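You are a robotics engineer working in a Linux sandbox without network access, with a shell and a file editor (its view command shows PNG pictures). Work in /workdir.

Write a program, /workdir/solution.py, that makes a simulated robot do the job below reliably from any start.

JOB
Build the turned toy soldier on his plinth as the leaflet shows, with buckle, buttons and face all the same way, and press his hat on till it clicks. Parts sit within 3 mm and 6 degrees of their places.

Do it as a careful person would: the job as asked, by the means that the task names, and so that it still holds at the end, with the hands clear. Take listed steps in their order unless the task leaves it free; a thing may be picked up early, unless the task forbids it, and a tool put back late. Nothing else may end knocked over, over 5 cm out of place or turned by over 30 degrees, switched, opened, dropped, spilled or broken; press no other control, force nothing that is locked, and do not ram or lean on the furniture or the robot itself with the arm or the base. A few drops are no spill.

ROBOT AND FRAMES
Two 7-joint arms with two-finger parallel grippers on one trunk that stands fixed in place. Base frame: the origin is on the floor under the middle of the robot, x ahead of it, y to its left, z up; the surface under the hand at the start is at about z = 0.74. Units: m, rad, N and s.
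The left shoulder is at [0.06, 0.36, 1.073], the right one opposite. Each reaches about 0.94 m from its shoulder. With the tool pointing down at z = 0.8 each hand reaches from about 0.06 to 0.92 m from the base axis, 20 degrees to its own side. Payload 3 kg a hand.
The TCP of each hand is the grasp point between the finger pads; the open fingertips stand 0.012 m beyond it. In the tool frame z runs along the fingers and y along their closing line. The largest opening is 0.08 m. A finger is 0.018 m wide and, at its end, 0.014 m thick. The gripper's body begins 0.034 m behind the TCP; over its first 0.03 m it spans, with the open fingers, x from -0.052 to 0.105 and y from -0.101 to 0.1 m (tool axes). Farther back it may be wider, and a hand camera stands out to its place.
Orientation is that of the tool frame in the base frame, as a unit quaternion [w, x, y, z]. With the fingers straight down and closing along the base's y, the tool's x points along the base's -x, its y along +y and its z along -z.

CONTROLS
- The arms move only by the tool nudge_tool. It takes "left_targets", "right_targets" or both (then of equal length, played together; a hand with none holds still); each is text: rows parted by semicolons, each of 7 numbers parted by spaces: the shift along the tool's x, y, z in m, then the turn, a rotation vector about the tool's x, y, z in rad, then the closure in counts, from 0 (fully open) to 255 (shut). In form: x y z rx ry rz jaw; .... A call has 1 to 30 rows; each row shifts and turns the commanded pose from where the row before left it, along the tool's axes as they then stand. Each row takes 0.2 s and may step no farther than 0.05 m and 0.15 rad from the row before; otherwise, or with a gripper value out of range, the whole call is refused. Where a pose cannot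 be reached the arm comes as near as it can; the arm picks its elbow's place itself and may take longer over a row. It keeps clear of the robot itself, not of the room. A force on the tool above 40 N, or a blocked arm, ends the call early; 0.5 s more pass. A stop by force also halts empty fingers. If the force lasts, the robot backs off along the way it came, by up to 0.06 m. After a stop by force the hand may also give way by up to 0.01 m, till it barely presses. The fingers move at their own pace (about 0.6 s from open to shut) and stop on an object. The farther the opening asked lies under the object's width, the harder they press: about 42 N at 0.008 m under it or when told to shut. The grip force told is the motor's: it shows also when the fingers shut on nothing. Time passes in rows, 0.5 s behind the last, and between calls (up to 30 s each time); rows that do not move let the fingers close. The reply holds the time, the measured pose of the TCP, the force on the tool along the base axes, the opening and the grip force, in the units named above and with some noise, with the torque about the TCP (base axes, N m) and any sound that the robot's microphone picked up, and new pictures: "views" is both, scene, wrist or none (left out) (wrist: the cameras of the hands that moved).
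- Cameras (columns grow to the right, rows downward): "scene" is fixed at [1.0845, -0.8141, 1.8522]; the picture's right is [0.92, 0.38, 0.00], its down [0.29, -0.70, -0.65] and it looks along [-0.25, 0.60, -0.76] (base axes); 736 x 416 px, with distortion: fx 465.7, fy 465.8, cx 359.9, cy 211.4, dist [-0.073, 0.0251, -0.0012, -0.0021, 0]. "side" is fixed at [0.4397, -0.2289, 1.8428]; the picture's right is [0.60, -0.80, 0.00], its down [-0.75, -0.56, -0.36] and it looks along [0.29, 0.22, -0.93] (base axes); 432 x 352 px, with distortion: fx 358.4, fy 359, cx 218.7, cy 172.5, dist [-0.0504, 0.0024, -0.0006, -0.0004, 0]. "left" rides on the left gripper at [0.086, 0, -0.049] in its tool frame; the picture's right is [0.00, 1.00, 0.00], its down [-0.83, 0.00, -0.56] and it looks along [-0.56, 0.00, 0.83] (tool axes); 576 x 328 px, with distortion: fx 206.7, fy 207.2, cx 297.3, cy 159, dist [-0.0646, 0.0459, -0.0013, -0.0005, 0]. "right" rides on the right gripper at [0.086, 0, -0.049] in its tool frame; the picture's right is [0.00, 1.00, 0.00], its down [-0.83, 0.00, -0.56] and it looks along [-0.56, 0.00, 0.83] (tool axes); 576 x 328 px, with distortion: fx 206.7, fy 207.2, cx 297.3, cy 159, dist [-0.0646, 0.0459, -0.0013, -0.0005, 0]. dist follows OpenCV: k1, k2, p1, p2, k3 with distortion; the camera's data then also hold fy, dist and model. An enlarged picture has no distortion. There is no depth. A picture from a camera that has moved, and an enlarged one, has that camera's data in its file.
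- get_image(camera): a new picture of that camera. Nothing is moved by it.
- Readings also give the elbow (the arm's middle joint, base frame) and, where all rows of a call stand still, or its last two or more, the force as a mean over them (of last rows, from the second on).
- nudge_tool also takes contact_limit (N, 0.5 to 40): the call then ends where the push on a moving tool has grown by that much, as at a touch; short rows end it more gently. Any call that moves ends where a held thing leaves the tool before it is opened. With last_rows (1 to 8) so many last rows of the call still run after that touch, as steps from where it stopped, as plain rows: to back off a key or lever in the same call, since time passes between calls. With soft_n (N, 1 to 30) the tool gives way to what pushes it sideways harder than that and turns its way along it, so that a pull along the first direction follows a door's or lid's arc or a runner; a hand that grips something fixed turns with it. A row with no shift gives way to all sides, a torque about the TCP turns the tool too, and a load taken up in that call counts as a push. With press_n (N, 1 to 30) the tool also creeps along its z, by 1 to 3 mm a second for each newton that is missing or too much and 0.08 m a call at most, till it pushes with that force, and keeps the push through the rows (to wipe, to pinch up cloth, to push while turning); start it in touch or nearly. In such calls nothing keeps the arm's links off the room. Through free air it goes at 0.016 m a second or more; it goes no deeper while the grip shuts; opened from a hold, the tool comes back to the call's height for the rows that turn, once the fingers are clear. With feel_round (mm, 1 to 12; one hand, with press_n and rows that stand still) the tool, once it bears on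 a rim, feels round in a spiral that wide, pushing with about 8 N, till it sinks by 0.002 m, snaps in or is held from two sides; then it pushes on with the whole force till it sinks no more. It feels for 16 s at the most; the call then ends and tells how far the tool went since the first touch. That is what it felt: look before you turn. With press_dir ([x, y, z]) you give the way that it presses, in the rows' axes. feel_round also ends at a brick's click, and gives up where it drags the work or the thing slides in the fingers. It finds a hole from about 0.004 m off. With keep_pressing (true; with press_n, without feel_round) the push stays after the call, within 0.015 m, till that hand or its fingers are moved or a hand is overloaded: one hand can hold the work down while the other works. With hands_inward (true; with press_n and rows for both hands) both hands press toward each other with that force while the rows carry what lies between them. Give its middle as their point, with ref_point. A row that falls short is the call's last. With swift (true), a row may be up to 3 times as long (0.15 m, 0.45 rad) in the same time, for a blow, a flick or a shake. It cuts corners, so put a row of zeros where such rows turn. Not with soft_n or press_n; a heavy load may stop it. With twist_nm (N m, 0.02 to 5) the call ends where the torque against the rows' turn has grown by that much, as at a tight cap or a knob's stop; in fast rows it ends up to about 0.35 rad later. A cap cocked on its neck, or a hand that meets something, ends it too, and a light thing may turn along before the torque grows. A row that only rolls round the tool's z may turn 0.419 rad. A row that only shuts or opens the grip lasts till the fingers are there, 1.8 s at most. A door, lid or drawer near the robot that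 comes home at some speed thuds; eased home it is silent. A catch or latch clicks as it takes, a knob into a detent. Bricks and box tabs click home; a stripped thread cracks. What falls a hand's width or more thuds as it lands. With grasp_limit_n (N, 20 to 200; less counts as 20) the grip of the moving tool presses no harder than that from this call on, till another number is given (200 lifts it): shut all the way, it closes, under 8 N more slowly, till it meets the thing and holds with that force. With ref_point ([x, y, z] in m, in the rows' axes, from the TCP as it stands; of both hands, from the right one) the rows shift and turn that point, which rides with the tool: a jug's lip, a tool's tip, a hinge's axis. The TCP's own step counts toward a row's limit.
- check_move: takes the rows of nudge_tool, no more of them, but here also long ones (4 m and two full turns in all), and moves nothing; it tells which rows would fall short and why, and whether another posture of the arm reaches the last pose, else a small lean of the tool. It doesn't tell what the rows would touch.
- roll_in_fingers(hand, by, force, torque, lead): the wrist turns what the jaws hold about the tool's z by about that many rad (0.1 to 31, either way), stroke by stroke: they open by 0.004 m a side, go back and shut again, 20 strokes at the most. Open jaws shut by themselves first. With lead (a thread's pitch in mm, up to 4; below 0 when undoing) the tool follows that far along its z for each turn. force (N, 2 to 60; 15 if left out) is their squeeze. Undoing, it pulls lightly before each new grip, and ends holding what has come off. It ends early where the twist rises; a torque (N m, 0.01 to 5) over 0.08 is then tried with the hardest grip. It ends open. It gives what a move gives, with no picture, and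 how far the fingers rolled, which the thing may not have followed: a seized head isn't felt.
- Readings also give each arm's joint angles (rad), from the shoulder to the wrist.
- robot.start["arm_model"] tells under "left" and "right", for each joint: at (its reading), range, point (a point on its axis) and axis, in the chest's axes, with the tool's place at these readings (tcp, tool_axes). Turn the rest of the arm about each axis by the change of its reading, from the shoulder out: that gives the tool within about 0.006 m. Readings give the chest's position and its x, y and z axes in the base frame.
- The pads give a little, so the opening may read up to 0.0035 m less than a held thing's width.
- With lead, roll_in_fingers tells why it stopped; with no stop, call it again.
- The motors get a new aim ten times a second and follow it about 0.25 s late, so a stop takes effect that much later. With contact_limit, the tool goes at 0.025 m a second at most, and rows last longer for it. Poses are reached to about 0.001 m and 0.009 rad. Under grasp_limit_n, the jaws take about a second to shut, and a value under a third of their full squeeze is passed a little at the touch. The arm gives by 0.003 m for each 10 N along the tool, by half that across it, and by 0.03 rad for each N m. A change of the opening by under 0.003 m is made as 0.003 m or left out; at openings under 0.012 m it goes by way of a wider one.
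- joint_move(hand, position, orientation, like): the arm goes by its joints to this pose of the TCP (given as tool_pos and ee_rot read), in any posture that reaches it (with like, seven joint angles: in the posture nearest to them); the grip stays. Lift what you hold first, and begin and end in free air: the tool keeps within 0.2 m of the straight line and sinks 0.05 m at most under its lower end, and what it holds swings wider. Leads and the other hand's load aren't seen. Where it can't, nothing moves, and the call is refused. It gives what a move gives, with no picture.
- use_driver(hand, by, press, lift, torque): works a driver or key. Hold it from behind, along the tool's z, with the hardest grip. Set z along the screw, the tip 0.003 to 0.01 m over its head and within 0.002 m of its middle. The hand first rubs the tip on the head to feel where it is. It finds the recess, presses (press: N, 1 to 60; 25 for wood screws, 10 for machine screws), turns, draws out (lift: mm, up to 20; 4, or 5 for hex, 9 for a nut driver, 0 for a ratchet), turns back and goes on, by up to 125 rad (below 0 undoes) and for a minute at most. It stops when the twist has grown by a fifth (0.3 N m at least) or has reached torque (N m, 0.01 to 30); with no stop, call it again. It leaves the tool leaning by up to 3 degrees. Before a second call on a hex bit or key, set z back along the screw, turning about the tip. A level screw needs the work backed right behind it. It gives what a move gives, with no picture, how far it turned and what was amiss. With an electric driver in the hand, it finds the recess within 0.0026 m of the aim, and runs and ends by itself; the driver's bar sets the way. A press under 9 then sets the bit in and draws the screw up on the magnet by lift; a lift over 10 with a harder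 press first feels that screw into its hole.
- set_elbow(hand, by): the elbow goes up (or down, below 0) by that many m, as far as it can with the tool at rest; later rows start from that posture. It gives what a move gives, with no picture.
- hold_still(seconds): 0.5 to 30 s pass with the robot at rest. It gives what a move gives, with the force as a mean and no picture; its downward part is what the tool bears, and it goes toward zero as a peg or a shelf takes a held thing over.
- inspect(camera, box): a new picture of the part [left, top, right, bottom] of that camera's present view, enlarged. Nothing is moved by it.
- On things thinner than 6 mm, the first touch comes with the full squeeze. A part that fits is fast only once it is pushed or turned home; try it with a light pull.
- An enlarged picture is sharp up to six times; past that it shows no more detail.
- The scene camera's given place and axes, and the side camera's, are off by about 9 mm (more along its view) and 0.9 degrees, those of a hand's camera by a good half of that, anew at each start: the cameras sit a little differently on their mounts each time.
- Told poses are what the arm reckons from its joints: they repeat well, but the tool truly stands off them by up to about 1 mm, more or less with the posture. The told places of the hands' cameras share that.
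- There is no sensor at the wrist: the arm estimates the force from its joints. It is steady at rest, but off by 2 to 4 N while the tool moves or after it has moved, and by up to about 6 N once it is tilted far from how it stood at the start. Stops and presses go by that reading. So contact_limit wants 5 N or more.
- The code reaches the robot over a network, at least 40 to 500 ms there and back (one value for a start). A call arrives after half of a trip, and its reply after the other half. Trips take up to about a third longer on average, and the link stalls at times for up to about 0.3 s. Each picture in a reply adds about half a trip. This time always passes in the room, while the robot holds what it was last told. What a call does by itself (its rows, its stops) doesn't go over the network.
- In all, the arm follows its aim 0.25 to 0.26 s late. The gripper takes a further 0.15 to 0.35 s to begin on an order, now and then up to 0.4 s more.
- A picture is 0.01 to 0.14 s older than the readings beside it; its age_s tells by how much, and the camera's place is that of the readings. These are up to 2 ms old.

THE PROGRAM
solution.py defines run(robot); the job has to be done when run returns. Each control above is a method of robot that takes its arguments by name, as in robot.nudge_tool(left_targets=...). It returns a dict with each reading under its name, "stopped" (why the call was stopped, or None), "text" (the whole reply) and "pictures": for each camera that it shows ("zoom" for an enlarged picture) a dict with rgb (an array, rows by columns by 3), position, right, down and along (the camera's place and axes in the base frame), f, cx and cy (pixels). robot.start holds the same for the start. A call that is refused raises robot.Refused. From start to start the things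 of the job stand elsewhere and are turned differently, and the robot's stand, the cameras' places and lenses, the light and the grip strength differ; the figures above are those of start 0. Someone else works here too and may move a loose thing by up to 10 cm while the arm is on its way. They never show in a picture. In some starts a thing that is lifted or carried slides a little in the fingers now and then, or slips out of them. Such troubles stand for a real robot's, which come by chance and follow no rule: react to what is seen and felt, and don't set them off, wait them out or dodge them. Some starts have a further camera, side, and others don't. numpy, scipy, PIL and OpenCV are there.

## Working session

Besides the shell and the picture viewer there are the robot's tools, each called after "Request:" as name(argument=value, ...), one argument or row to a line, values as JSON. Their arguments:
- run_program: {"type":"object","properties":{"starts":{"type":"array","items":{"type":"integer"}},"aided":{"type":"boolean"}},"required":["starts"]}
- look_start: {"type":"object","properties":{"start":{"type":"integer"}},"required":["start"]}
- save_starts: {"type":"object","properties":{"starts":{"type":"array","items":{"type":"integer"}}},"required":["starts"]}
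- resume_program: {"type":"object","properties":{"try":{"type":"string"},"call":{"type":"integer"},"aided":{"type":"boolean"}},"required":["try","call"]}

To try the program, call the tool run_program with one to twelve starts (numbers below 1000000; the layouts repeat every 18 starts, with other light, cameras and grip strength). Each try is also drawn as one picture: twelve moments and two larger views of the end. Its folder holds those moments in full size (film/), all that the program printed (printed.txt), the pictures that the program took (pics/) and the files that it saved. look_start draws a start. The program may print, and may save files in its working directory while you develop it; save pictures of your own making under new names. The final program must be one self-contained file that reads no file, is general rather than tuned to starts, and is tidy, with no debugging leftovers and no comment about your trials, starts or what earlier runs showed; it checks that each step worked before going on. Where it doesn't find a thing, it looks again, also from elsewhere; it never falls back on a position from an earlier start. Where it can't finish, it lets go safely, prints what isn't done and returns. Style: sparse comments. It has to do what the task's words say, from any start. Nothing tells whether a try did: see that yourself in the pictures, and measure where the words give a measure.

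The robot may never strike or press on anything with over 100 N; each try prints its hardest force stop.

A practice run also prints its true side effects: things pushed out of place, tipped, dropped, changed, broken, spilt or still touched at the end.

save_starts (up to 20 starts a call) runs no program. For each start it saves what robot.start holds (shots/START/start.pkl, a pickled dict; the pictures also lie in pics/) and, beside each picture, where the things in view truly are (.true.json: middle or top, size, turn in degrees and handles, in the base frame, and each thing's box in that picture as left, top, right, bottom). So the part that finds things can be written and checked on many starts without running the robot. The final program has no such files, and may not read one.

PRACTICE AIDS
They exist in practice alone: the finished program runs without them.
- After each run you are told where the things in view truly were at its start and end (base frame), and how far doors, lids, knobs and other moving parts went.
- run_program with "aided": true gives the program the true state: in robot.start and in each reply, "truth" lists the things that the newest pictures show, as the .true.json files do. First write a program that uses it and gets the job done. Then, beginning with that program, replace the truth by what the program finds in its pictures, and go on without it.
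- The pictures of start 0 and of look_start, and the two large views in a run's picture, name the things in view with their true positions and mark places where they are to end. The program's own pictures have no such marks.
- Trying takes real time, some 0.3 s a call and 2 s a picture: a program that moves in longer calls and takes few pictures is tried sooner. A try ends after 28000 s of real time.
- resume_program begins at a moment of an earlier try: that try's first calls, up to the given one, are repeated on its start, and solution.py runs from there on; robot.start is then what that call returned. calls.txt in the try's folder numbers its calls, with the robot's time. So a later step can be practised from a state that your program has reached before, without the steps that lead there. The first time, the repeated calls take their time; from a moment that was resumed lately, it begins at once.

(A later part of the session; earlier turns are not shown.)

```bash
cd /workdir && sed -n 1620,1900p solution.py
```

```text
    return Thing(thing.kind, shifted(thing.T, shifts[(score - 5 * np.linalg.norm(shifts, axis=1)).argmax()]), shape=thing.shape)


def in_sight(thing, view):
    return len(outline(view, thing.shape, thing.T, 200)[0]) > 30


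def measure_held(held, view, usual):
    """Measures a load; where less than the usual share is found, tries how it may have slid or turned in the fingers."""
    axes, pivot = view.tool[:3, :3], view.tool[:3, 3]
    T, share = measure(held, [view], [0.0004, 0.0003, 0.0004, 0.015, 0.012, 0.015], 0.02 * MM, axes, 1.5)
    start, needed = held.T, share + 0.06
    for _ in range(3 if share < 0.9 * usual else 0):
        for turn in TURNS_IN_HAND:
            guess = nudged(Thing(held.kind, turned_about(start, pivot, rot(axes @ turn))), [view], (0.01, 0, 0.01), axes)
            other, more = measure(guess, [view], [0.003, 0.0004, 0.003, 0.03, 0.1, 0.03], 0.02 * MM, axes)
            if more > needed:
                T, share, needed = other, more, more + 0.02
        if T is start or share > min(0.6, 0.9 * usual):
            break
        start = T
    start, needed = T, share + 0.05
    for spin in (4, -4, 9, -9, 14, -14) if KINDS[held.kind].fold and share < 0.85 else ():
        guess = Thing(held.kind, start @ pose(R=rot_z(spin * DEG)))
        other, more = measure(guess, [view], [0.001, 0.0003, 0.001, 0.03, 0.03, 0.06], 0.02 * MM, axes, 1.5)
        if more > needed:
            T, share, needed = other, more, more
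    return T, share


def measure_spin(thing, views):
    """How far a built part has turned about its own axis, and the share of its outline that was found."""
    guesses = [Thing(thing.kind, thing.T @ pose(R=rot_z(spin * DEG))) for spin in range(-20, 21, 4)]
    T, share = max((measure(g, views, [0.001] * 3 + [0.01, 0.01, 0.06], first=1.5) for g in guesses), key=lambda fit: fit[1])
    return heading((inv(thing.T) @ T)[:3, 0]), share


def seat_error(thing, seat):
    """How far the part is from its seat: sideways, in height, and in its turn."""
    off = inv(seat) @ thing.T
    turn = np.arccos(np.clip(abs(off[2, 2]), 0, 1))
    if KINDS[thing.kind].fold:
        turn = min(np.linalg.norm(rotvec((inv(T) @ thing.T)[:3, :3])) for T in spins(thing.kind, seat))
    shift = apply(off, thing.shape.middle) - thing.shape.middle
    return np.hypot(*shift[:2]), shift[2], turn


class Job:
    def __init__(self, robot):
        self.room, self.tried = Room(), []
        self.hands = [Hand(robot, name, self.room) for name in ("left", "right")]
        self.done, self.surveys, self.presses, self.looks = 0, 0, 0, 0
        self.clicked, self.facing = False, False

    def use(self, hand):
        for other in self.hands:
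            if other is not hand:
                other.park()

    def stack(self):
        return [t for t in self.room.things if t.built]

    def built(self, kind):
        return next(t for t in self.stack() if t.kind == kind)

    def loose(self):
        return [t for t in self.room.things if t.kind in KINDS and not t.built]

    def seat(self, step):
        T = self.built(step.guide).T @ pose(np.array(step.seat) * MM)
        if step.kind == "head":  # the play of the pegs lets the shoulders stand a little askew to the buckle
            T[:3, :3] = squared(T[:3, :3] + self.built("belt").T[:3, :3])
        return T

    def nearest_hand(self, thing):
        return min(self.hands, key=lambda hand: np.linalg.norm(hand.chain.shoulder - thing.middle))

    def builder(self, hand):
        """This hand if the plinth lies within its easy reach, else the nearer one."""
        plinth = self.built("plinth")
        return hand if np.linalg.norm((hand.chain.shoulder - plinth.middle)[:2]) < 0.78 else self.nearest_hand(plinth)

    # ---- looking over the table

    def prepare(self):
        for hand, other in zip(self.hands, self.hands[::-1]):
            hand.park()
            other.partner = arm_balls(hand.chain, hand.q[None])[0][0]
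        for hand in self.hands:
            self.use(hand)
            self.calibrate(hand)

    def calibrate(self, hand):
        """Finds how the camera sits on the hand, from its view of the fingers."""
        hand.travel(hand.viewpoint(np.array([0.55, 0.2 * hand.side, 1.05]), 0.0, 0.0, 0.05))
        views, widths = [], []
        for width, sides in ((0.016, (0,)), (WIDEST, SIDES)):
            hand.open_to(width)
            for side in sides:
                views.append(hand.snap(apply(hand.tcp, [0, side * (width / 2 + 0.012), -0.003]), 0.026))
                widths.append(hand.width)
        hand.mount, share = true_mount(views, widths)
        if share < 0.5:
            raise Trouble(f"the {hand.name} camera does not show the fingers well")

    def scan(self):
        """Enlarged and whole pictures of the table, each time from other places."""
        x, z, lean, aside = STATIONS[self.surveys % len(STATIONS)]
        self.surveys += 1
        tiles, wides = [], []
        for hand in sorted(self.hands, key=lambda h: h.parked):
            self.use(hand)
            hand.open_to(WIDEST)
            for y, columns in ((0.11 + aside, (0,)), (0.33, SIDES)):
                hand.travel(hand.viewpoint(np.array([x, y * hand.side, z]), 0.0, 0.0, lean * DEG))
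                if not self.stack():
                    wides.append(hand.picture(skip=self.room.things))
                    hand.wood = wides[-1].wood = table_tint(wides[-1]) if hand.wood is None else hand.wood
                for column, top in itertools.product(columns, (4, 108)):
                    left = hand.lens["cx"] + 95 * column - 112
                    tiles.append(hand.picture([left, top, left + 224, top + 127], self.room.things))
        return tiles, wides

    def survey(self):
        """Finds the table, the leaflet and the boards; gives the views to look for the parts in."""
        room, (tiles, wides) = self.room, self.scan()
        if wides:
            room.top = find_top(wides)
            room.wall, room.brink = room.top[:, 1].max() - 0.012, room.top[:, 1].min() - 0.1
            room.things = [refitted(find_leaflet(wides), tiles)]
        boards = [refitted(t, tiles) for t in room.things + find_boards(wides or tiles) if t.kind in FLAT]
        best = {t.kind: t for t in sorted(boards, key=lambda t: t.score)}
        room.things = [t for t in room.things if t.kind not in FLAT] + list(best.values())
        for view in tiles:
            view.blockers += room.blockers(self.stack() + self.loose())
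        return tiles

    def find_plinth(self, views):
        room, stack = self.room, self.stack()
        if stack and still_there(as_one(stack), views):
            return
        room.things = [t for t in room.things if not t.built]
        missing = ["plinth"]
        find_parts(views, room, missing)
        found = None if missing else room.things.pop()
        room.things += stack
        if found is None:
            raise Trouble("the plinth is not to be seen")
        place = np.r_[found.T[:2, 3], TABLE]
        if not stack:
            yaw = heading(found.T[:3, 0]) + np.pi * (found.T[0, 1] < 0)
            room.things.append(Thing("plinth", pose(place, rot_z(yaw)), built=True, berth=0.0))
            return
        whole, near = as_one(stack), views_of(place + 0.05 * UP, 0.03, views)
        turns = [pose(place, rot_z(yaw * DEG)) @ pose(-stack[0].T[:3, 3]) for yaw in range(-180, 180, 10)]
        shifts = lattice((0.004,) * 3, 0.002)
        scores = [likeness(whole.shape, T, near, 1.5 * MM, shifts, 500).max() + 0.01 * T[0, 0] for T in turns]
        self.shift_stack(turns[np.argmax(scores)])

    def take_stock(self, views):
        """Forgets the parts that are no longer where they were, and looks for all that are missing."""
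        wanted = [step.kind for step in STEPS[self.done:]]
        for thing in self.loose():
            if thing.kind in wanted and (thing.T[2, 3] > TABLE + 0.03 or still_there(thing, views)):
                wanted.remove(thing.kind)
            else:
                self.room.things.remove(thing)
        find_parts(views, self.room, wanted, fallen=self.surveys > 1)
        if self.surveys > 1 and wanted:
            find_parts(views, self.room, wanted, anyhow=True)

    def shift_stack(self, change):
        for thing in self.stack():
            thing.T = change @ thing.T

    def locate_stack(self, views, shown, extent, extra=(), least=0.35):
        """Moves the built parts, as one piece, to where the views have those shown; tells whether they were found."""
        whole = nudged(as_one(self.stack() + list(extra), shown), views, extent)
        change, share = measure(whole, views, [0.003, 0.003, 0.001, 0.002, 0.002, 0.04], 0.1 * MM)
        if share > least:
            self.shift_stack(change)
        return share > least

    # ---- taking a part

    def study(self, hand, thing):
        """Looks closely at a loose part, and at those beside it, from several sides."""
        self.use(hand)
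        hand.open_to(WIDEST)
        views, wides = [], []
        racks = [t for t in self.room.things if t.kind == "head board" and RACK.distance(apply(inv(t.T), thing.middle)) < 0.06]
        others = {t: [] for t in self.loose() if t is not thing and t.berth > 0.001
                  and np.linalg.norm(t.middle - thing.middle) < t.shape.size + thing.shape.size + 0.025}
        for front in (False, False, True)[:3 if KINDS[thing.kind].fold == 1 else 2]:
            views.append(hand.look_at(thing, views, front=front))
            found = pin_down(thing, views)
            if found.score < 0.25:
                self.room.things.remove(thing)
                raise Trouble(f"the {thing.kind} is not where it was")
            thing.T, thing.score, thing.berth = found.T, found.score, 0.001
            for other, seen in others.items():
                seen.append(hand.snap(other.middle, other.shape.size + 0.012, [other]))
            wides += [hand.snap(thing.middle, 0.08, racks) for _ in racks]
        for board in racks:
            found = refitted(board, wides)
            board.T = found.T if found.score > 0.45 else board.T
        for other, seen in others.items():
            found = pin_down(other, seen)
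            if found.score > 0.4:
                other.T, other.berth = found.T, 0.001
        for t in (thing, *others):
            sunk = self.room.gap(apply(t.T, t.shape.edges[:, :3]), [u for u in self.room.things if u.kind not in FLAT]).min()
            t.T = shifted(t.T, -sunk * UP * (abs(sunk) < 0.003))

    def grasp(self, thing, plan):
        hand = plan.hand
        self.use(hand)
        self.tried = [thing.T @ plan.take, plan.end @ plan.grip]
        hand.opening = plan.opening
        hand.open_to(plan.opening)
        hand.travel(backed(thing.T @ plan.take, 0.05), plan.postures[0])
        views = []
        for close in (False, True):
            if close:
                self.close_in(hand, thing.T @ plan.take)
            view = hand.snap(thing.middle, thing.shape.size + 0.006, [thing])
            if in_sight(thing, view):
                views.append(view)
                T, share = measure(thing, views, [0.001] * 3 + [0.01] * 3, 0.1 * MM)
                if share < 0.4:
                    T, share = measure(nudged(thing, views, (0.004, 0.004, 0)), views, [0.001] * 3 + [0.02] * 3, 0.1 * MM)
                if min(share, measure(Thing(thing.kind, T), [view], [0.0005] * 3 + [0.005] * 3)[1]) < 0.4:
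                    raise Trouble(f"the {thing.kind} has moved")
                thing.T = T
        lying = inv(hand.tcp) @ thing.T @ plan.take @ inv(plan.grip)
        hand.open_to(0.0, grasp_limit_n=SQUEEZE)
        if not -0.005 < hand.width - plan.grips.width < 0.003 + (plan.opening - plan.grips.opening):
            raise Trouble(f"the fingers missed the {thing.kind}")
        self.room.things.remove(thing)
        hand.load = Thing(thing.kind, inv(plan.grip) if plan.rough else centred(lying, plan.grip), score=0.0)
        hand.held, hand.opening, hand.snapped = hand.width, plan.grips.opening, False

    def close_in(self, hand, goal):
        """The last stretch toward a part, with a light touch."""
        hand.move(backed(goal, 0.02), step=0.005, contact_limit=9)
        hand.home_in(backed(goal, 0.02))
        stopped = hand.glide(shifted(backed(goal, 0.006), hand.aim[:3, 3] - hand.tcp[:3, 3]), step=0.003, contact_limit=7)
        if not stopped:
            stopped = hand.glide(shifted(hand.aim, goal[:3, 3] - hand.tcp[:3, 3]), step=0.0012, contact_limit=7)
        if stopped and np.linalg.norm(goal[:3, 3] - hand.tcp[:3, 3]) > 0.003:
            raise Trouble(stopped)
        if stopped:
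            hand.move(shifted(hand.aim, 0.0005 * UP))

    def lift(self, hand):
        hand.move(shifted(hand.aim, 0.008 * UP), step=0.002)
        hand.move(shifted(hand.aim, 0.022 * UP), step=0.008)

    def check_hold(self, hand):
        """Measures how the load sits in the fingers, which may have changed."""
        load = hand.load
        view = hand.snap(apply(hand.tcp, load.middle), load.shape.size + 0.006, [load])
        held = Thing(load.kind, view.tool @ load.T)
        if hand.width < 0.6 * hand.held:
            raise Trouble(f"the {load.kind} is no longer between the fingers")
        if in_sight(held, view):
            T, share = measure_held(held, view, load.score or 1.0)
            if share < 0.35:
                raise Trouble(f"the {load.kind} does not sit in the fingers as it should")
            load.T, load.score = inv(view.tool) @ T, max(share, load.score)

    # ---- setting a part down

    def let_go(self, hand):
        thing = Thing(hand.load.kind, hand.tcp @ hand.load.T, berth=0.001)
        hand.load = None
        hand.open_to(hand.opening)
        self.room.things.append(thing)
        hand.back_off()
        return thing
```

```bash
cd /workdir && sed -n 1900,2180p solution.py
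```

```text
    def set_down(self, plan):
        hand, end = plan.hand, plan.end @ plan.grip
        hand.travel(shifted(end, 0.03 * UP), plan.postures[1])
        if hand.glide(shifted(end, 0.012 * UP), step=0.004, contact_limit=8) or hand.glide(end, step=0.0015, contact_limit=6):
            hand.move(shifted(hand.aim, 0.0005 * UP))
        self.let_go(hand).berth = 0.004

    def shift(self, thing):
        """Moves a part that cannot be built in as it lies, or else one that is in the way of it."""
        beside = sorted(self.loose(), key=lambda t: np.linalg.norm(t.middle - thing.middle))
        leaflet = next(t for t in self.room.things if t.kind == "leaflet")
        for part in [t for t in beside if np.linalg.norm(t.middle - thing.middle) < 0.12]:
            hand = self.nearest_hand(part)
            if part is not thing:
                self.study(hand, part)
            plan = plan_shift(hand, part, self.builder(hand))
            if not plan and leaflet.shape.distance(apply(inv(leaflet.T), part.middle)) < 0.1:
                leaflet.berth = 0.002
                plan = plan_shift(hand, part, self.builder(hand))
            if plan:
                self.grasp(part, plan)
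                self.lift(hand)
                return self.set_down(plan)
        raise Trouble(f"no way to take the {thing.kind}")

    # ---- building a part in

    def over_seat(self, plan, step, height):
        """The tool's pose that has the load so high over its seat."""
        seat = self.seat(step)
        end = min(spins(step.kind, seat, 360), key=lambda T: np.linalg.norm(T[:3, :3] - plan.end[:3, :3]))
        return shifted(end, height * UP) @ inv(plan.hand.load.T)

    def height(self, plan, step):
        return (plan.hand.tcp - self.over_seat(plan, step, 0.0))[2, 3]

    def lower(self, plan, step, height, stride, force):
        """Lowers the load to that height over its seat; tells whether it met something on the way."""
        hand = plan.hand
        goal = shifted(hand.aim, (height - self.height(plan, step)) * UP)
        stopped = hand.glide(goal, step=stride, contact_limit=force)
        return bool(stopped)

    def keep_to(self, plan, step):
        """The plan, or a new one if the load has slid in the fingers."""
        hand = plan.hand
        self.check_hold(hand)
        slide = plan.grip @ hand.load.T
        if np.linalg.norm(slide[:3, 3]) > 0.003 or np.linalg.norm(rotvec(slide[:3, :3])) > 4 * DEG:
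            plan = plan_onward(hand, partial(seatings, step, self.seat(step)), step.depth * MM + 0.015)
        if plan is None:
            raise Trouble(f"the {step.kind} has slid in the fingers")
        return plan

    def locate_guide(self, hand, step, above):
        """Measures the part that guides the load, from places near the tool's pose above it."""
        mouth, views = self.seat(step)[:3, 3] + step.depth * MM * UP, []
        for tool in side_views(hand, above, mouth):
            hand.move(*[shifted(above, 0.03 * UP)] * len(views), tool)
            views.append(hand.snap(mouth - 0.012 * UP, 0.04, self.stack()))
        if not (self.locate_stack(views, self.stack(), (0.01, 0.01, 0.002), least=0.27)
                and self.locate_stack(views, [self.built(step.guide)], (0, 0, 0))):
            raise Trouble("the plinth is not where it was")

    def start_on(self, plan, step, aim):
        """Tries to start the load on its pegs or in its hole, aiming by so much along and across the fingers."""
        hand, depth = plan.hand, step.depth * MM
        aside = rot_z(heading(hand.tcp[:3, 1]) - np.pi / 2)[:, :2] @ aim
        hand.home_in(shifted(self.over_seat(plan, step, depth + 0.002), aside), hand.load.T[:3, 3])
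        for _ in range(4):
            before = self.height(plan, step)
            self.lower(plan, step, depth - 0.006, 0.001, 6)
            if self.height(plan, step) < depth - 0.004 or self.height(plan, step) > before - 0.0007:
                break
        return self.height(plan, step) < depth - 0.004

    def push_home(self, plan, step):
        """Lowers the load to its seat; tells whether it truly went along."""
        hand, drop = plan.hand, max(plan.end[2, 3] - self.seat(step)[2, 3], 0.0008)
        for _ in range(3):
            if self.height(plan, step) < drop + 0.0008 or not self.lower(plan, step, drop, 0.002, 8):
                break
        self.check_hold(hand)
        _, high, turn = seat_error(Thing(step.kind, hand.tcp @ hand.load.T), self.seat(step))
        return high < step.depth * MM - 0.004 and turn < 15 * DEG

    def press(self, plan, step):
        hand = plan.hand
        for force in (16, 26, 36):
            if not hand.snapped:
                self.lower(plan, step, -0.013, 0.001, force)
        self.presses, self.clicked = self.presses + 1, self.clicked or hand.snapped
        hand.move(shifted(hand.tcp, 0.0003 * UP), step=0.002)

    def build_in(self, plan, step):
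        """Brings the load over its place, measures both, and lowers it in; gives the plan that it kept to."""
        hand, depth = plan.hand, step.depth * MM
        plan = self.keep_to(plan, step)
        for aim in AIMS:
            hand.travel(self.over_seat(plan, step, depth + 0.016), plan.postures[1])
            self.locate_guide(hand, step, self.over_seat(plan, step, depth + 0.016))
            hand.move(*(self.over_seat(plan, step, depth + h) for h in (0.016, 0.008)), step=0.012)
            plan, before = self.keep_to(plan, step), plan
            above = self.over_seat(plan, step, depth + 0.008)
            if np.linalg.norm(rotvec((inv(hand.tcp) @ above)[:3, :3])) < 12 * DEG:
                if plan is not before:
                    hand.move(above, step=0.003)
                if self.start_on(plan, step, aim) and self.push_home(plan, step):
                    return plan
                hand.move(shifted(hand.aim, max(depth + 0.016 - self.height(plan, step), 0.014) * UP), step=0.004)
                plan = self.keep_to(plan, step)
        raise Trouble(f"the {step.kind} does not go in")

    def check_seat(self, hand, step, thing):
        """Looks whether the part sits in its place and counts it as built if so; forgets it if it is not there."""
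        self.use(hand)
        hand.open_to(WIDEST)
        views, below, located = [], [], False
        for extent in ((0.001, 0.001, 0.006), (0.008, 0.008, step.depth * MM / 2 + 0.004)):
            thing.T = self.seat(step)
            views.append(hand.look_at(thing, views, (45, 58), KINDS[step.kind].fold == 1, self.stack()))
            below.append(hand.snap(thing.T[:3, 3] - 0.02 * UP, 0.06, self.stack() + [thing]))
            located = self.locate_stack(views + below, self.stack(), (0.006, 0.006, 0), [thing])
            seen = [view.behind(self.stack()) for view in views]
            guess = Thing(step.kind, shifted(self.seat(step), (extent[2] - 0.004) * UP))
            thing.T, share = measure(nudged(guess, seen, extent), seen, [extent[0], extent[0], 0.003, 0.02, 0.02, 0.1])
            aside, high, turn = seat_error(thing, self.seat(step))
            pressed = step.kind != "hat" or self.clicked or self.presses > 2
            if located and pressed and share > 0.4 and aside < 0.0025 and abs(high) < 0.0018 and turn < 4 * DEG:
                spin = heading((inv(self.seat(step)) @ thing.T)[:3, 0]) * (KINDS[step.kind].fold > 0)
                thing.T, thing.built, thing.berth = self.seat(step) @ pose(R=rot_z(spin)), True, 0.0
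                self.done += 1
                return
        if not located:
            raise Trouble("the plinth is not where it was")
        if share < 0.45:
            mouth = self.seat(step)[:3, 3] + step.depth * MM * UP
            askew = search(step.kind, mouth, seen, ANY_TILT, mouth[2] - TABLE - np.array([0, 0.006, 0.012, 0.02]))
            thing.T = askew.T
            if askew.score < 0.4:
                self.room.things.remove(thing)

    # ---- turning the face to the front

    def face_error(self, hand):
        """How far the face is turned from buckle and buttons."""
        belt, chest, head = (self.built(kind) for kind in ("belt", "chest", "head"))
        self.use(hand)
        hand.open_to(WIDEST)
        face = hand.look_at(head, [], (58, 70), True, self.stack())
        body = hand.snap(apply(chest.T, (0, -0.015, 0.01)), 0.035, self.stack())
        if not self.locate_stack([face, body], self.stack(), (0.006, 0.006, 0)):
            raise Trouble("the plinth is not where it was")
        for part, view in ((belt, body), (chest, body), (head, face)):
            spin, share = measure_spin(part, [view.behind(t for t in self.stack() if t is not part)])
            if share < 0.4:
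                raise Trouble(f"the {part.kind} does not show well")
            part.T = part.T @ pose(R=rot_z(spin))
        return wrap(heading(head.T[:3, 0]) - heading(belt.T[:3, 0] + chest.T[:3, 0]))

    def turn_hat(self, hand, angle):
        hat = self.built("hat")
        plan = plan_move(hand, hat, side_grips("hat"), partial(seatings, STEPS[-2], hat.T), 0.01)
        if plan is None:
            raise Trouble("no way to take the hat")
        self.grasp(hat, plan)
        self.shift_stack(pose(hat.T[:3, 3] - self.seat(STEPS[-2])[:3, 3]))
        hat.T, hand.load = self.seat(STEPS[-2]), None
        self.room.things.append(hat)
        hand.move(turned_about(hand.aim, hat.middle, rot_z(angle)))
        hand.open_to(hand.opening)
        hand.back_off()

    def face_front(self):
        """The head turns freely on its peg, and may have done so under the hat."""
        hand = self.nearest_hand(self.built("plinth"))
        while self.looks < 4 and not self.facing:
            self.looks += 1
            error = self.face_error(hand)
            self.facing = abs(error) < (2 + 0.5 * self.looks) * DEG
            if not self.facing:
                self.turn_hat(hand, -error)

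    # ---- the steps

    def do_step(self, step):
        if step.kind == "plume":
            self.face_front()
        seat = self.seat(step)
        parts = [t for t in self.loose() if t.kind == step.kind]
        if not parts:
            raise Trouble(f"no {step.kind} is to be seen")
        thing = min(parts, key=lambda t: np.linalg.norm(t.middle - seat[:3, 3]))
        hand = self.nearest_hand(thing)
        builder = self.builder(hand)
        aside, high, turn = seat_error(thing, seat)
        started = aside < 0.003 and high < step.depth * MM - 0.002 and turn < 10 * DEG
        if not started:
            self.study(hand, thing)
        plan = plan_step(hand, thing, step, seat)
        if builder is not hand and (plan is None or plan.cost > 2):
            plan = min(filter(None, (plan, plan_step(builder, thing, step, seat))), key=lambda p: p.cost, default=None)
        if plan is None:
            return self.shift(thing)
        self.grasp(thing, plan)
        hand = plan.hand
        if started:
            held = hand.tcp @ hand.load.T
            plan.end = shifted(min(spins(step.kind, seat, 360), key=lambda T: np.linalg.norm(T - held)), MM * UP)
            hand.move(self.over_seat(plan, step, high + 0.0005), step=0.002)
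            self.push_home(plan, step)
        else:
            self.lift(hand)
            plan = self.build_in(plan, step)
        if step.kind == "hat":
            self.press(plan, step)
        self.check_seat(hand, step, self.let_go(hand))

    def free_hands(self):
        for hand in self.hands:
            if not hand.parked:
                hand.withdraw()
            if hand.load:
                    self.check_hold(hand)
                self.set_down(plan_unload(hand, self.builder(hand)))

    def regain(self):
        """After a mishap: frees the hands and finds out anew where everything is."""
        self.free_hands()
        if not self.stack():
            self.prepare()
        views, step = self.survey(), STEPS[self.done]
        self.find_plinth(views)
        offered = [t for t in self.loose() if t.kind == step.kind and t.T[2, 3] > TABLE + 0.015
                   and np.linalg.norm((t.middle - self.seat(step)[:3, 3])[:2]) < 0.012]
        self.room.things = [t for t in self.room.things if t not in offered]
        self.take_stock(views)
        if offered or sum(t.kind == step.kind for t in self.loose()) < sum(s.kind == step.kind for s in STEPS[self.done:]):
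            self.room.things.append(Thing(step.kind, self.seat(step)))
            self.check_seat(self.nearest_hand(self.built("plinth")), step, self.room.things[-1])

    def build(self):
        unsure, tries = True, 0
        while self.done < len(STEPS) and tries < MOST_TRIES:
            done, self.tried = self.done, []
            try:
                if unsure:
                    self.regain()
                unsure = False
                if self.done == done:
                    self.do_step(STEPS[done])
            except Exception as trouble:
                print(f"Looking again: {trouble}")
                unsure = True
            tries, self.room.mishaps = (tries + 1, self.room.mishaps + self.tried) if self.done == done else (0, [])

    def leave(self):
        for _ in range(3):
                self.free_hands()
                for hand in self.hands:
                    hand.park()
                return
        print("The hands could not be taken clear.")


def run(robot):
    job = Job(robot)
    job.build()
    job.leave()
    if job.presses and not job.clicked:
        print("The hat did not click.")
    if job.looks and not job.facing:
        print("The face may not look the way of buckle and buttons.")
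    if job.done < len(STEPS):
        print("Not built in:", ", ".join(step.kind for step in STEPS[job.done:]))
```

Request:
run_program(
  starts=[120,121,122,123,124,125,126,127,128,129],
  aided=false,
)

```text
start 120: the program ran to its end; ended at 1517 s after 850 calls; force stops 0; side effects: none; picture: runs/034_start120/film.png
truly, at the start (base frame, m): dowelled plinth middle [0.637, 0.05, 0.787], turned 178.0 degrees; boot middle [0.77, 0.279, 0.762], turned 28.0 degrees; trouser leg middle [0.823, 0.504, 0.757], turned 168.0 degrees; boot middle [0.74, 0.424, 0.762], turned 109.0 degrees; trouser leg middle [0.719, 0.338, 0.766], turned -70.0 degrees; coat skirt middle [0.612, 0.316, 0.765], turned -85.0 degrees; belt middle [0.613, 0.504, 0.744], turned -91.0 degrees; buttoned chest middle [0.867, 0.223, 0.774], turned -169.0 degrees; shoulder yoke middle [0.73, 0.519, 0.751], turned -41.0 degrees; arm middle [0.918, -0.326, 0.749], turned -24.0 degrees; arm middle [0.89, -0.239, 0.754], turned 46.0 degrees; painted head middle [0.626, -0.124, 0.774], turned -139.0 degrees; hat brim middle [0.665, -0.293, 0.759], turned -90.0 degrees; plume middle [0.841, -0.328, 0.768], turned -120.0 degrees; tall hat middle [0.771, -0.365, 0.757], turned -157.0 degrees; soldier body board middle [0.762, 0.341, 0.744], turned -92.0 degrees
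truly, at the end (base frame, m): dowelled plinth middle [0.638, 0.05, 0.787], turned 177.0 degrees; boot middle [0.652, 0.049, 0.775], turned -178.0 degrees; trouser leg middle [0.625, 0.051, 0.805], turned 109.0 degrees; boot middle [0.625, 0.05, 0.775], turned -28.0 degrees; trouser leg middle [0.652, 0.049, 0.805], turned -131.0 degrees; coat skirt middle [0.639, 0.049, 0.841], turned -3.0 degrees; belt middle [0.639, 0.049, 0.844], turned -3.0 degrees; buttoned chest middle [0.639, 0.049, 0.874], turned -2.0 degrees; shoulder yoke middle [0.639, 0.049, 0.902], turned 1.0 degrees; arm middle [0.675, 0.049, 0.876], turned -143.0 degrees; arm middle [0.603, 0.048, 0.876], turned 27.0 degrees; painted head middle [0.638, 0.048, 0.925], turned -2.0 degrees; hat brim middle [0.638, 0.049, 0.936], turned -72.0 degrees; plume middle [0.638, 0.048, 0.98], turned -74.0 degrees; tall hat middle [0.638, 0.048, 0.956], turned -141.0 degrees

start 121: the program ran to its end; ended at 1170 s after 846 calls; force stops 0; side effects: none; picture: runs/034_start121/film.png
truly, at the start (base frame, m): dowelled plinth middle [0.743, -0.012, 0.787], turned -180.0 degrees; boot middle [0.654, 0.134, 0.762], turned -139.0 degrees; trouser leg middle [0.714, 0.406, 0.751], turned -179.0 degrees; boot middle [0.767, 0.404, 0.753], turned 12.0 degrees; trouser leg middle [0.647, 0.228, 0.766], turned 149.0 degrees; coat skirt middle [0.576, 0.216, 0.759], turned 86.0 degrees; belt middle [0.629, 0.397, 0.75], turned -121.0 degrees; buttoned chest middle [0.799, 0.194, 0.774], turned -132.0 degrees; shoulder yoke middle [0.865, 0.303, 0.76], turned -16.0 degrees; arm middle [0.918, -0.27, 0.749], turned 76.0 degrees; arm middle [0.867, -0.155, 0.749], turned 87.0 degrees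; painted head middle [0.568, -0.2, 0.765], turned 83.0 degrees; hat brim middle [0.665, -0.393, 0.759], turned -90.0 degrees; plume middle [0.669, -0.322, 0.768], turned 34.0 degrees; tall hat middle [0.759, -0.416, 0.766], turned 143.0 degrees; soldier head board middle [0.74, -0.308, 0.758], turned -90.0 degrees
truly, at the end (base frame, m): dowelled plinth middle [0.742, -0.011, 0.787], turned 179.0 degrees; boot middle [0.728, -0.011, 0.775], turned 113.0 degrees; trouser leg middle [0.755, -0.012, 0.805], turned -25.0 degrees; boot middle [0.755, -0.012, 0.775], turned 42.0 degrees; trouser leg middle [0.728, -0.011, 0.805], turned 88.0 degrees; coat skirt middle [0.741, -0.011, 0.841], turned 178.0 degrees; belt middle [0.741, -0.012, 0.844], turned 178.0 degrees; buttoned chest middle [0.742, -0.011, 0.874], turned 178.0 degrees; shoulder yoke middle [0.741, -0.011, 0.902], turned -1.0 degrees; arm middle [0.705, -0.011, 0.876], turned 121.0 degrees; arm middle [0.777, -0.012, 0.876], turned -148.0 degrees; painted head middle [0.741, -0.011, 0.925], turned 177.0 degrees; hat brim middle [0.741, -0.011, 0.936], turned -61.0 degrees; plume middle [0.741, -0.011, 0.98], turned 34.0 degrees; tall hat middle [0.741, -0.011, 0.956], turned 151.0 degrees

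start 122: the program ran to its end; ended at 1250 s after 869 calls; force stops 0; side effects: none; picture: runs/034_start122/film.png
truly, at the start (base frame, m): dowelled plinth middle [0.703, 0.0, 0.787], turned -109.0 degrees; boot middle [0.612, 0.113, 0.753], turned 117.0 degrees; trouser leg middle [0.66, 0.363, 0.766], turned -84.0 degrees; boot middle [0.632, 0.286, 0.762], turned 171.0 degrees; trouser leg middle [0.726, 0.392, 0.766], turned -116.0 degrees; coat skirt middle [0.73, 0.131, 0.765], turned 112.0 degrees; belt middle [0.699, 0.264, 0.753], turned 33.0 degrees; buttoned chest middle [0.867, 0.188, 0.774], turned -80.0 degrees; shoulder yoke middle [0.858, 0.291, 0.76], turned 30.0 degrees; arm middle [0.844, -0.193, 0.757], turned 80.0 degrees; arm middle [0.923, -0.423, 0.752], turned 75.0 degrees; painted head middle [0.57, -0.163, 0.765], turned 152.0 degrees; hat brim middle [0.675, -0.393, 0.759], turned -94.0 degrees; plume middle [0.757, -0.368, 0.768], turned -131.0 degrees; tall hat middle [0.7, -0.322, 0.766], turned 168.0 degrees; soldier head board middle [0.756, -0.314, 0.758], turned -94.0 degrees
truly, at the end (base frame, m): dowelled plinth middle [0.703, -0.001, 0.787], turned -109.0 degrees; boot middle [0.698, -0.014, 0.775], turned 56.0 degrees; trouser leg middle [0.698, -0.014, 0.805], turned -74.0 degrees; boot middle [0.708, 0.011, 0.775], turned -144.0 degrees; trouser leg middle [0.708, 0.012, 0.805], turned 152.0 degrees; coat skirt middle [0.703, -0.001, 0.841], turned 69.0 degrees; belt middle [0.703, -0.001, 0.844], turned -111.0 degrees; buttoned chest middle [0.703, -0.001, 0.874], turned -110.0 degrees; shoulder yoke middle [0.703, -0.002, 0.902], turned 71.0 degrees; arm middle [0.715, 0.033, 0.876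], turned 54.0 degrees; arm middle [0.691, -0.036, 0.876], turned -125.0 degrees; painted head middle [0.703, -0.002, 0.925], turned -109.0 degrees; hat brim middle [0.704, -0.002, 0.936], turned -85.0 degrees; plume middle [0.704, -0.002, 0.98], turned -117.0 degrees; tall hat middle [0.703, -0.002, 0.956], turned -152.0 degrees

start 123: the program ran to its end; ended at 1326 s after 799 calls; force stops 0; side effects: none; picture: runs/034_start123/film.png
truly, at the start (base frame, m): dowelled plinth middle [0.719, 0.031, 0.787], turned 142.0 degrees; boot middle [0.712, 0.263, 0.762], turned 133.0 degrees; trouser leg middle [0.662, 0.447, 0.751], turned -173.0 degrees; boot middle [0.645, 0.281, 0.762], turned -61.0 degrees; trouser leg middle [0.792, 0.285, 0.766], turned -143.0 degrees; coat skirt middle [0.753, 0.183, 0.768], turned 74.0 degrees; belt middle [0.74, 0.378, 0.753], turned 94.0 degrees; buttoned chest middle [0.838, 0.184, 0.774], turned 98.0 degrees; shoulder yoke middle [0.616, 0.422, 0.76], turned 87.0 degrees; arm middle [0.885, -0.352, 0.758], turned 173.0 degrees; arm middle [0.8, -0.172, 0.758], turned 97.0 degrees; painted head middle [0.567, -0.116, 0.765], turned 45.0 degrees; hat brim middle [0.681, -0.362, 0.759], turned -92.0 degrees; plume middle [0.808, -0.362, 0.768], turned 107.0 degrees; tall hat middle [0.754, -0.395, 0.766], turned -175.0 degrees; soldier head board middle [0.758, -0.279, 0.758], turned -92.0 degrees
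truly, at the end (base frame, m): dowelled plinth middle [0.721, 0.031, 0.787], turned 140.0 degrees; boot middle [0.731, 0.022, 0.775], turned -128.0 degrees; trouser leg middle [0.71, 0.039, 0.805], turned -89.0 degrees; boot middle [0.71, 0.039, 0.775], turned 57.0 degrees; trouser leg middle [0.731, 0.022, 0.805], turned 148.0 degrees; coat skirt middle [0.721, 0.031, 0.841], turned -39.0 degrees; belt middle [0.721, 0.03, 0.844], turned -39.0 degrees; buttoned chest middle [0.721, 0.031, 0.874], turned -39.0 degrees; shoulder yoke middle [0.722, 0.031, 0.902], turned 141.0 degrees; arm middle [0.693, 0.054, 0.876], turned -139.0 degrees; arm middle [0.75, 0.008, 0.876], turned -177.0 degrees; painted head middle [0.722, 0.031, 0.925], turned -38.0 degrees; hat brim middle [0.722, 0.031, 0.936], turned -94.0 degrees; plume middle [0.722, 0.031, 0.98], turned 159.0 degrees; tall hat middle [0.722, 0.031, 0.956], turned -169.0 degrees

start 124: the program ran to its end; ended at 1484 s after 870 calls; force stops 0; side effects: none; picture: runs/034_start124/film.png
truly, at the start (base frame, m): dowelled plinth middle [0.722, -0.023, 0.787], turned 171.0 degrees; boot middle [0.601, 0.12, 0.753], turned -23.0 degrees; trouser leg middle [0.615, 0.348, 0.766], turned 119.0 degrees; boot middle [0.617, 0.306, 0.762], turned 176.0 degrees; trouser leg middle [0.791, 0.318, 0.766], turned -77.0 degrees; coat skirt middle [0.695, 0.202, 0.768], turned -146.0 degrees; belt middle [0.728, 0.403, 0.749], turned 132.0 degrees; buttoned chest middle [0.835, 0.11, 0.771], turned -129.0 degrees; shoulder yoke middle [0.859, 0.385, 0.759], turned -104.0 degrees; arm middle [0.894, -0.169, 0.754], turned -175.0 degrees; arm middle [0.898, -0.358, 0.753], turned -128.0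 degrees; painted head middle [0.575, -0.325, 0.765], turned -2.0 degrees; hat brim middle [0.672, -0.388, 0.759], turned -93.0 degrees; plume middle [0.842, -0.432, 0.768], turned -23.0 degrees; tall hat middle [0.836, -0.345, 0.766], turned 151.0 degrees; soldier body board middle [0.728, 0.256, 0.744], turned -92.0 degrees
truly, at the end (base frame, m): dowelled plinth middle [0.719, -0.021, 0.787], turned 170.0 degrees; boot middle [0.732, -0.023, 0.775], turned 38.0 degrees; trouser leg middle [0.706, -0.019, 0.805], turned 72.0 degrees; boot middle [0.706, -0.019, 0.775], turned 45.0 degrees; trouser leg middle [0.732, -0.023, 0.805], turned -78.0 degrees; coat skirt middle [0.719, -0.021, 0.841], turned 169.0 degrees; belt middle [0.719, -0.021, 0.844], turned -10.0 degrees; buttoned chest middle [0.72, -0.02, 0.874], turned -10.0 degrees; shoulder yoke middle [0.719, -0.02, 0.902], turned 171.0 degrees; arm middle [0.755, -0.026, 0.876], turned -133.0 degrees; arm middle [0.683, -0.014, 0.876], turned 79.0 degrees; painted head middle [0.719, -0.02, 0.925], turned -8.0 degrees; hat brim middle [0.719, -0.021, 0.936], turned -82.0 degrees; plume middle [0.719, -0.02, 0.98], turned 14.0 degrees; tall hat middle [0.719, -0.02, 0.956], turned -126.0 degrees
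Looking again: the belt has moved

start 125: the program ran to its end; ended at 1195 s after 815 calls; force stops 0; side effects: none; picture: runs/034_start125/film.png
truly, at the start (base frame, m): dowelled plinth middle [0.715, 0.008, 0.787], turned 101.0 degrees; boot middle [0.579, 0.307, 0.753], turned 98.0 degrees; trouser leg middle [0.842, 0.505, 0.757], turned -32.0 degrees; boot middle [0.72, 0.445, 0.762], turned -128.0 degrees; trouser leg middle [0.828, 0.416, 0.766], turned -92.0 degrees; coat skirt middle [0.741, 0.294, 0.768], turned 55.0 degrees; belt middle [0.645, 0.498, 0.749], turned -152.0 degrees; buttoned chest middle [0.83, 0.246, 0.774], turned -141.0 degrees; shoulder yoke middle [0.861, 0.364, 0.76], turned 5.0 degrees; arm middle [0.809, -0.168, 0.758], turned -31.0 degrees; arm middle [0.819, -0.109, 0.758], turned -78.0 degrees; painted head middle [0.577, -0.328, 0.765], turned -128.0 degrees; hat brim middle [0.682, -0.321, 0.759], turned -88.0 degrees; plume middle [0.721, -0.256, 0.768], turned 166.0 degrees; tall hat middle [0.791, -0.356, 0.766], turned -117.0 degrees; soldier head board middle [0.754, -0.234, 0.758], turned -88.0 degrees
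truly, at the end (base frame, m): dowelled plinth middle [0.715, 0.007, 0.787], turned 102.0 degrees; boot middle [0.717, -0.006, 0.775], turned 31.0 degrees; trouser leg middle [0.712, 0.02, 0.805], turned -139.0 degrees; boot middle [0.712, 0.02, 0.775], turned -117.0 degrees; trouser leg middle [0.718, -0.006, 0.805], turned -167.0 degrees; coat skirt middle [0.715, 0.007, 0.841], turned 102.0 degrees; belt middle [0.716, 0.007, 0.844], turned -78.0 degrees; buttoned chest middle [0.715, 0.008, 0.874], turned -78.0 degrees; shoulder yoke middle [0.715, 0.007, 0.902], turned -80.0 degrees; arm middle [0.709, 0.043, 0.876], turned 161.0 degrees; arm middle [0.722, -0.028, 0.876], turned -168.0 degrees; painted head middle [0.716, 0.008, 0.925], turned -80.0 degrees; hat brim middle [0.716, 0.008, 0.936], turned -73.0 degrees; plume middle [0.715, 0.008, 0.98], turned -169.0 degrees; tall hat middle [0.716, 0.008, 0.956], turned -75.0 degrees
Looking again: the arm has moved

start 126: the program ran to its end; ended at 1269 s after 859 calls; force stops 0; side effects: none; picture: runs/034_start126/film.png
truly, at the start (base frame, m): dowelled plinth middle [0.694, 0.064, 0.787], turned 148.0 degrees; boot middle [0.618, 0.276, 0.762], turned -117.0 degrees; trouser leg middle [0.615, 0.342, 0.766], turned 70.0 degrees; boot middle [0.633, 0.473, 0.753], turned 121.0 degrees; trouser leg middle [0.82, 0.458, 0.751], turned 0.0 degrees; coat skirt middle [0.747, 0.203, 0.768], turned -88.0 degrees; belt middle [0.759, 0.39, 0.753], turned -120.0 degrees; buttoned chest middle [0.889, 0.418, 0.77], turned 75.0 degrees; shoulder yoke middle [0.734, 0.46, 0.751], turned -169.0 degrees; arm middle [0.895, -0.366, 0.749], turned 145.0 degrees; arm middle [0.795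, -0.172, 0.758], turned -146.0 degrees; painted head middle [0.652, -0.212, 0.774], turned 152.0 degrees; hat brim middle [0.657, -0.342, 0.759], turned -93.0 degrees; plume middle [0.82, -0.3, 0.768], turned 102.0 degrees; tall hat middle [0.757, -0.383, 0.766], turned 172.0 degrees; soldier head board middle [0.736, -0.261, 0.758], turned -93.0 degrees
truly, at the end (base frame, m): dowelled plinth middle [0.697, 0.063, 0.787], turned 147.0 degrees; boot middle [0.708, 0.056, 0.775], turned -159.0 degrees; trouser leg middle [0.708, 0.056, 0.805], turned 7.0 degrees; boot middle [0.685, 0.07, 0.775], turned -117.0 degrees; trouser leg middle [0.686, 0.07, 0.805], turned -175.0 degrees; coat skirt middle [0.697, 0.064, 0.841], turned 147.0 degrees; belt middle [0.697, 0.064, 0.844], turned -33.0 degrees; buttoned chest middle [0.697, 0.064, 0.874], turned -32.0 degrees; shoulder yoke middle [0.697, 0.064, 0.902], turned 147.0 degrees; arm middle [0.666, 0.084, 0.876], turned 25.0 degrees; arm middle [0.728, 0.045, 0.876], turned 172.0 degrees; painted head middle [0.697, 0.064, 0.925], turned -32.0 degrees; hat brim middle [0.697, 0.065, 0.936], turned -92.0 degrees; plume middle [0.697, 0.064, 0.98], turned -173.0 degrees; tall hat middle [0.697, 0.064, 0.956], turned 176.0 degrees
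Looking again: the arm has moved

start 127: the program ran to its end; ended at 1499 s after 912 calls; force stops 0; side effects: none; picture: runs/034_start127/film.png
truly, at the start (base frame, m): dowelled plinth middle [0.744, -0.025, 0.787], turned -84.0 degrees; boot middle [0.582, 0.156, 0.762], turned -99.0 degrees; trouser leg middle [0.736, 0.334, 0.766], turned 140.0 degrees; boot middle [0.644, 0.244, 0.762], turned -95.0 degrees; trouser leg middle [0.671, 0.41, 0.751], turned 178.0 degrees; coat skirt middle [0.72, 0.191, 0.768], turned -83.0 degrees; belt middle [0.83, 0.404, 0.744], turned -110.0 degrees; buttoned chest middle [0.91, 0.269, 0.765], turned -32.0 degrees; shoulder yoke middle [0.743, 0.262, 0.76], turned 5.0 degrees; arm middle [0.92, -0.285, 0.748], turned -138.0 degrees; arm middle [0.942, -0.425, 0.748], turned -169.0 degrees; painted head middle [0.647, -0.251, 0.774], turned -57.0 degrees; hat brim middle [0.665, -0.393, 0.759], turned -90.0 degrees; plume middle [0.818, -0.466, 0.759], turned 93.0 degrees; tall hat middle [0.761, -0.429, 0.766], turned -41.0 degrees; soldier head board middle [0.74, -0.308, 0.758], turned -90.0 degrees
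truly, at the end (base frame, m): dowelled plinth middle [0.741, -0.024, 0.787], turned -84.0 degrees; boot middle [0.743, -0.037, 0.775], turned -176.0 degrees; trouser leg middle [0.743, -0.037, 0.805], turned 147.0 degrees; boot middle [0.74, -0.011, 0.775], turned 73.0 degrees; trouser leg middle [0.74, -0.011, 0.805], turned -168.0 degrees; coat skirt middle [0.741, -0.024, 0.841], turned -84.0 degrees; belt middle [0.741, -0.024, 0.844], turned -83.0 degrees; buttoned chest middle [0.741, -0.025, 0.874], turned -83.0 degrees; shoulder yoke middle [0.741, -0.024, 0.902], turned 98.0 degrees; arm middle [0.736, 0.012, 0.876], turned 9.0 degrees; arm middle [0.747, -0.061, 0.876], turned -3.0 degrees; painted head middle [0.741, -0.024, 0.925], turned -82.0 degrees; hat brim middle [0.741, -0.024, 0.936], turned -14.0 degrees; plume middle [0.742, -0.024, 0.98], turned 149.0 degrees; tall hat middle [0.741, -0.024, 0.956], turned -3.0 degrees
Looking again: the part has slipped out of the fingers

start 128: the program ran to its end; ended at 1216 s after 798 calls; force stops 0; side effects: none; picture: runs/034_start128/film.png
truly, at the start (base frame, m): dowelled plinth middle [0.724, -0.02, 0.787], turned -90.0 degrees; boot middle [0.641, 0.154, 0.762], turned -63.0 degrees; trouser leg middle [0.767, 0.341, 0.766], turned 116.0 degrees; boot middle [0.637, 0.235, 0.762], turned 149.0 degrees; trouser leg middle [0.638, 0.421, 0.757], turned -114.0 degrees; coat skirt middle [0.727, 0.163, 0.768], turned -87.0 degrees; belt middle [0.758, 0.273, 0.753], turned -115.0 degrees; buttoned chest middle [0.904, 0.244, 0.765], turned -95.0 degrees; shoulder yoke middle [0.855, 0.354, 0.76], turned -163.0 degrees; arm middle [0.93, -0.305, 0.748], turned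 -122.0 degrees; arm middle [0.857, -0.184, 0.755], turned -167.0 degrees; painted head middle [0.611, -0.177, 0.774], turned -41.0 degrees; hat brim middle [0.665, -0.393, 0.759], turned -90.0 degrees; plume middle [0.753, -0.327, 0.768], turned 81.0 degrees; tall hat middle [0.777, -0.377, 0.766], turned -114.0 degrees; soldier head board middle [0.74, -0.308, 0.758], turned -90.0 degrees
truly, at the end (base frame, m): dowelled plinth middle [0.724, -0.02, 0.787], turned -91.0 degrees; boot middle [0.724, -0.034, 0.775], turned -107.0 degrees; trouser leg middle [0.724, -0.034, 0.805], turned 126.0 degrees; boot middle [0.724, -0.007, 0.775], turned -115.0 degrees; trouser leg middle [0.724, -0.007, 0.805], turned 137.0 degrees; coat skirt middle [0.724, -0.02, 0.841], turned -91.0 degrees; belt middle [0.725, -0.02, 0.844], turned -91.0 degrees; buttoned chest middle [0.725, -0.02, 0.874], turned -91.0 degrees; shoulder yoke middle [0.725, -0.02, 0.902], turned -91.0 degrees; arm middle [0.725, 0.016, 0.876], turned 57.0 degrees; arm middle [0.725, -0.057, 0.876], turned -173.0 degrees; painted head middle [0.725, -0.021, 0.925], turned -90.0 degrees; hat brim middle [0.724, -0.021, 0.936], turned -22.0 degrees; plume middle [0.724, -0.021, 0.98], turned 79.0 degrees; tall hat middle [0.725, -0.021, 0.956], turned -82.0 degrees

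start 129: the program ran to its end; ended at 1556 s after 867 calls; force stops 0; side effects: none; picture: runs/034_start129/film.png
truly, at the start (base frame, m): dowelled plinth middle [0.732, -0.019, 0.787], turned -50.0 degrees; boot middle [0.606, 0.31, 0.762], turned -165.0 degrees; trouser leg middle [0.846, 0.259, 0.766], turned 65.0 degrees; boot middle [0.59, 0.39, 0.751], turned -98.0 degrees; trouser leg middle [0.864, 0.418, 0.751], turned -15.0 degrees; coat skirt middle [0.593, 0.1, 0.759], turned -123.0 degrees; belt middle [0.743, 0.396, 0.753], turned 110.0 degrees; buttoned chest middle [0.79, 0.163, 0.774], turned 57.0 degrees; shoulder yoke middle [0.8, 0.332, 0.76], turned -104.0 degrees; arm middle [0.869, -0.293, 0.757], turned 6.0 degrees; arm middle [0.904, -0.195, 0.748], turned -156.0 degrees; painted head middle [0.574, -0.361, 0.765], turned -40.0 degrees; hat brim middle [0.665, -0.393, 0.759], turned -90.0 degrees; plume middle [0.789, -0.321, 0.768], turned 169.0 degrees; tall hat middle [0.843, -0.426, 0.766], turned 23.0 degrees; soldier body board middle [0.73, 0.296, 0.744], turned -106.0 degrees
truly, at the end (base frame, m): dowelled plinth middle [0.731, -0.019, 0.787], turned -50.0 degrees; boot middle [0.74, -0.029, 0.775], turned -87.0 degrees; trouser leg middle [0.74, -0.029, 0.805], turned -13.0 degrees; boot middle [0.723, -0.009, 0.775], turned 78.0 degrees; trouser leg middle [0.722, -0.008, 0.805], turned 32.0 degrees; coat skirt middle [0.731, -0.018, 0.841], turned 130.0 degrees; belt middle [0.731, -0.019, 0.844], turned -50.0 degrees; buttoned chest middle [0.731, -0.019, 0.874], turned -49.0 degrees; shoulder yoke middle [0.731, -0.018, 0.902], turned -51.0 degrees; arm middle [0.708, 0.01, 0.876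], turned 24.0 degrees; arm middle [0.754, -0.047, 0.876], turned -14.0 degrees; painted head middle [0.731, -0.018, 0.925], turned -51.0 degrees; hat brim middle [0.731, -0.018, 0.936], turned -36.0 degrees; plume middle [0.731, -0.018, 0.98], turned -138.0 degrees; tall hat middle [0.731, -0.018, 0.956], turned 68.0 degrees
Looking again: the part has slipped out of the fingers
```

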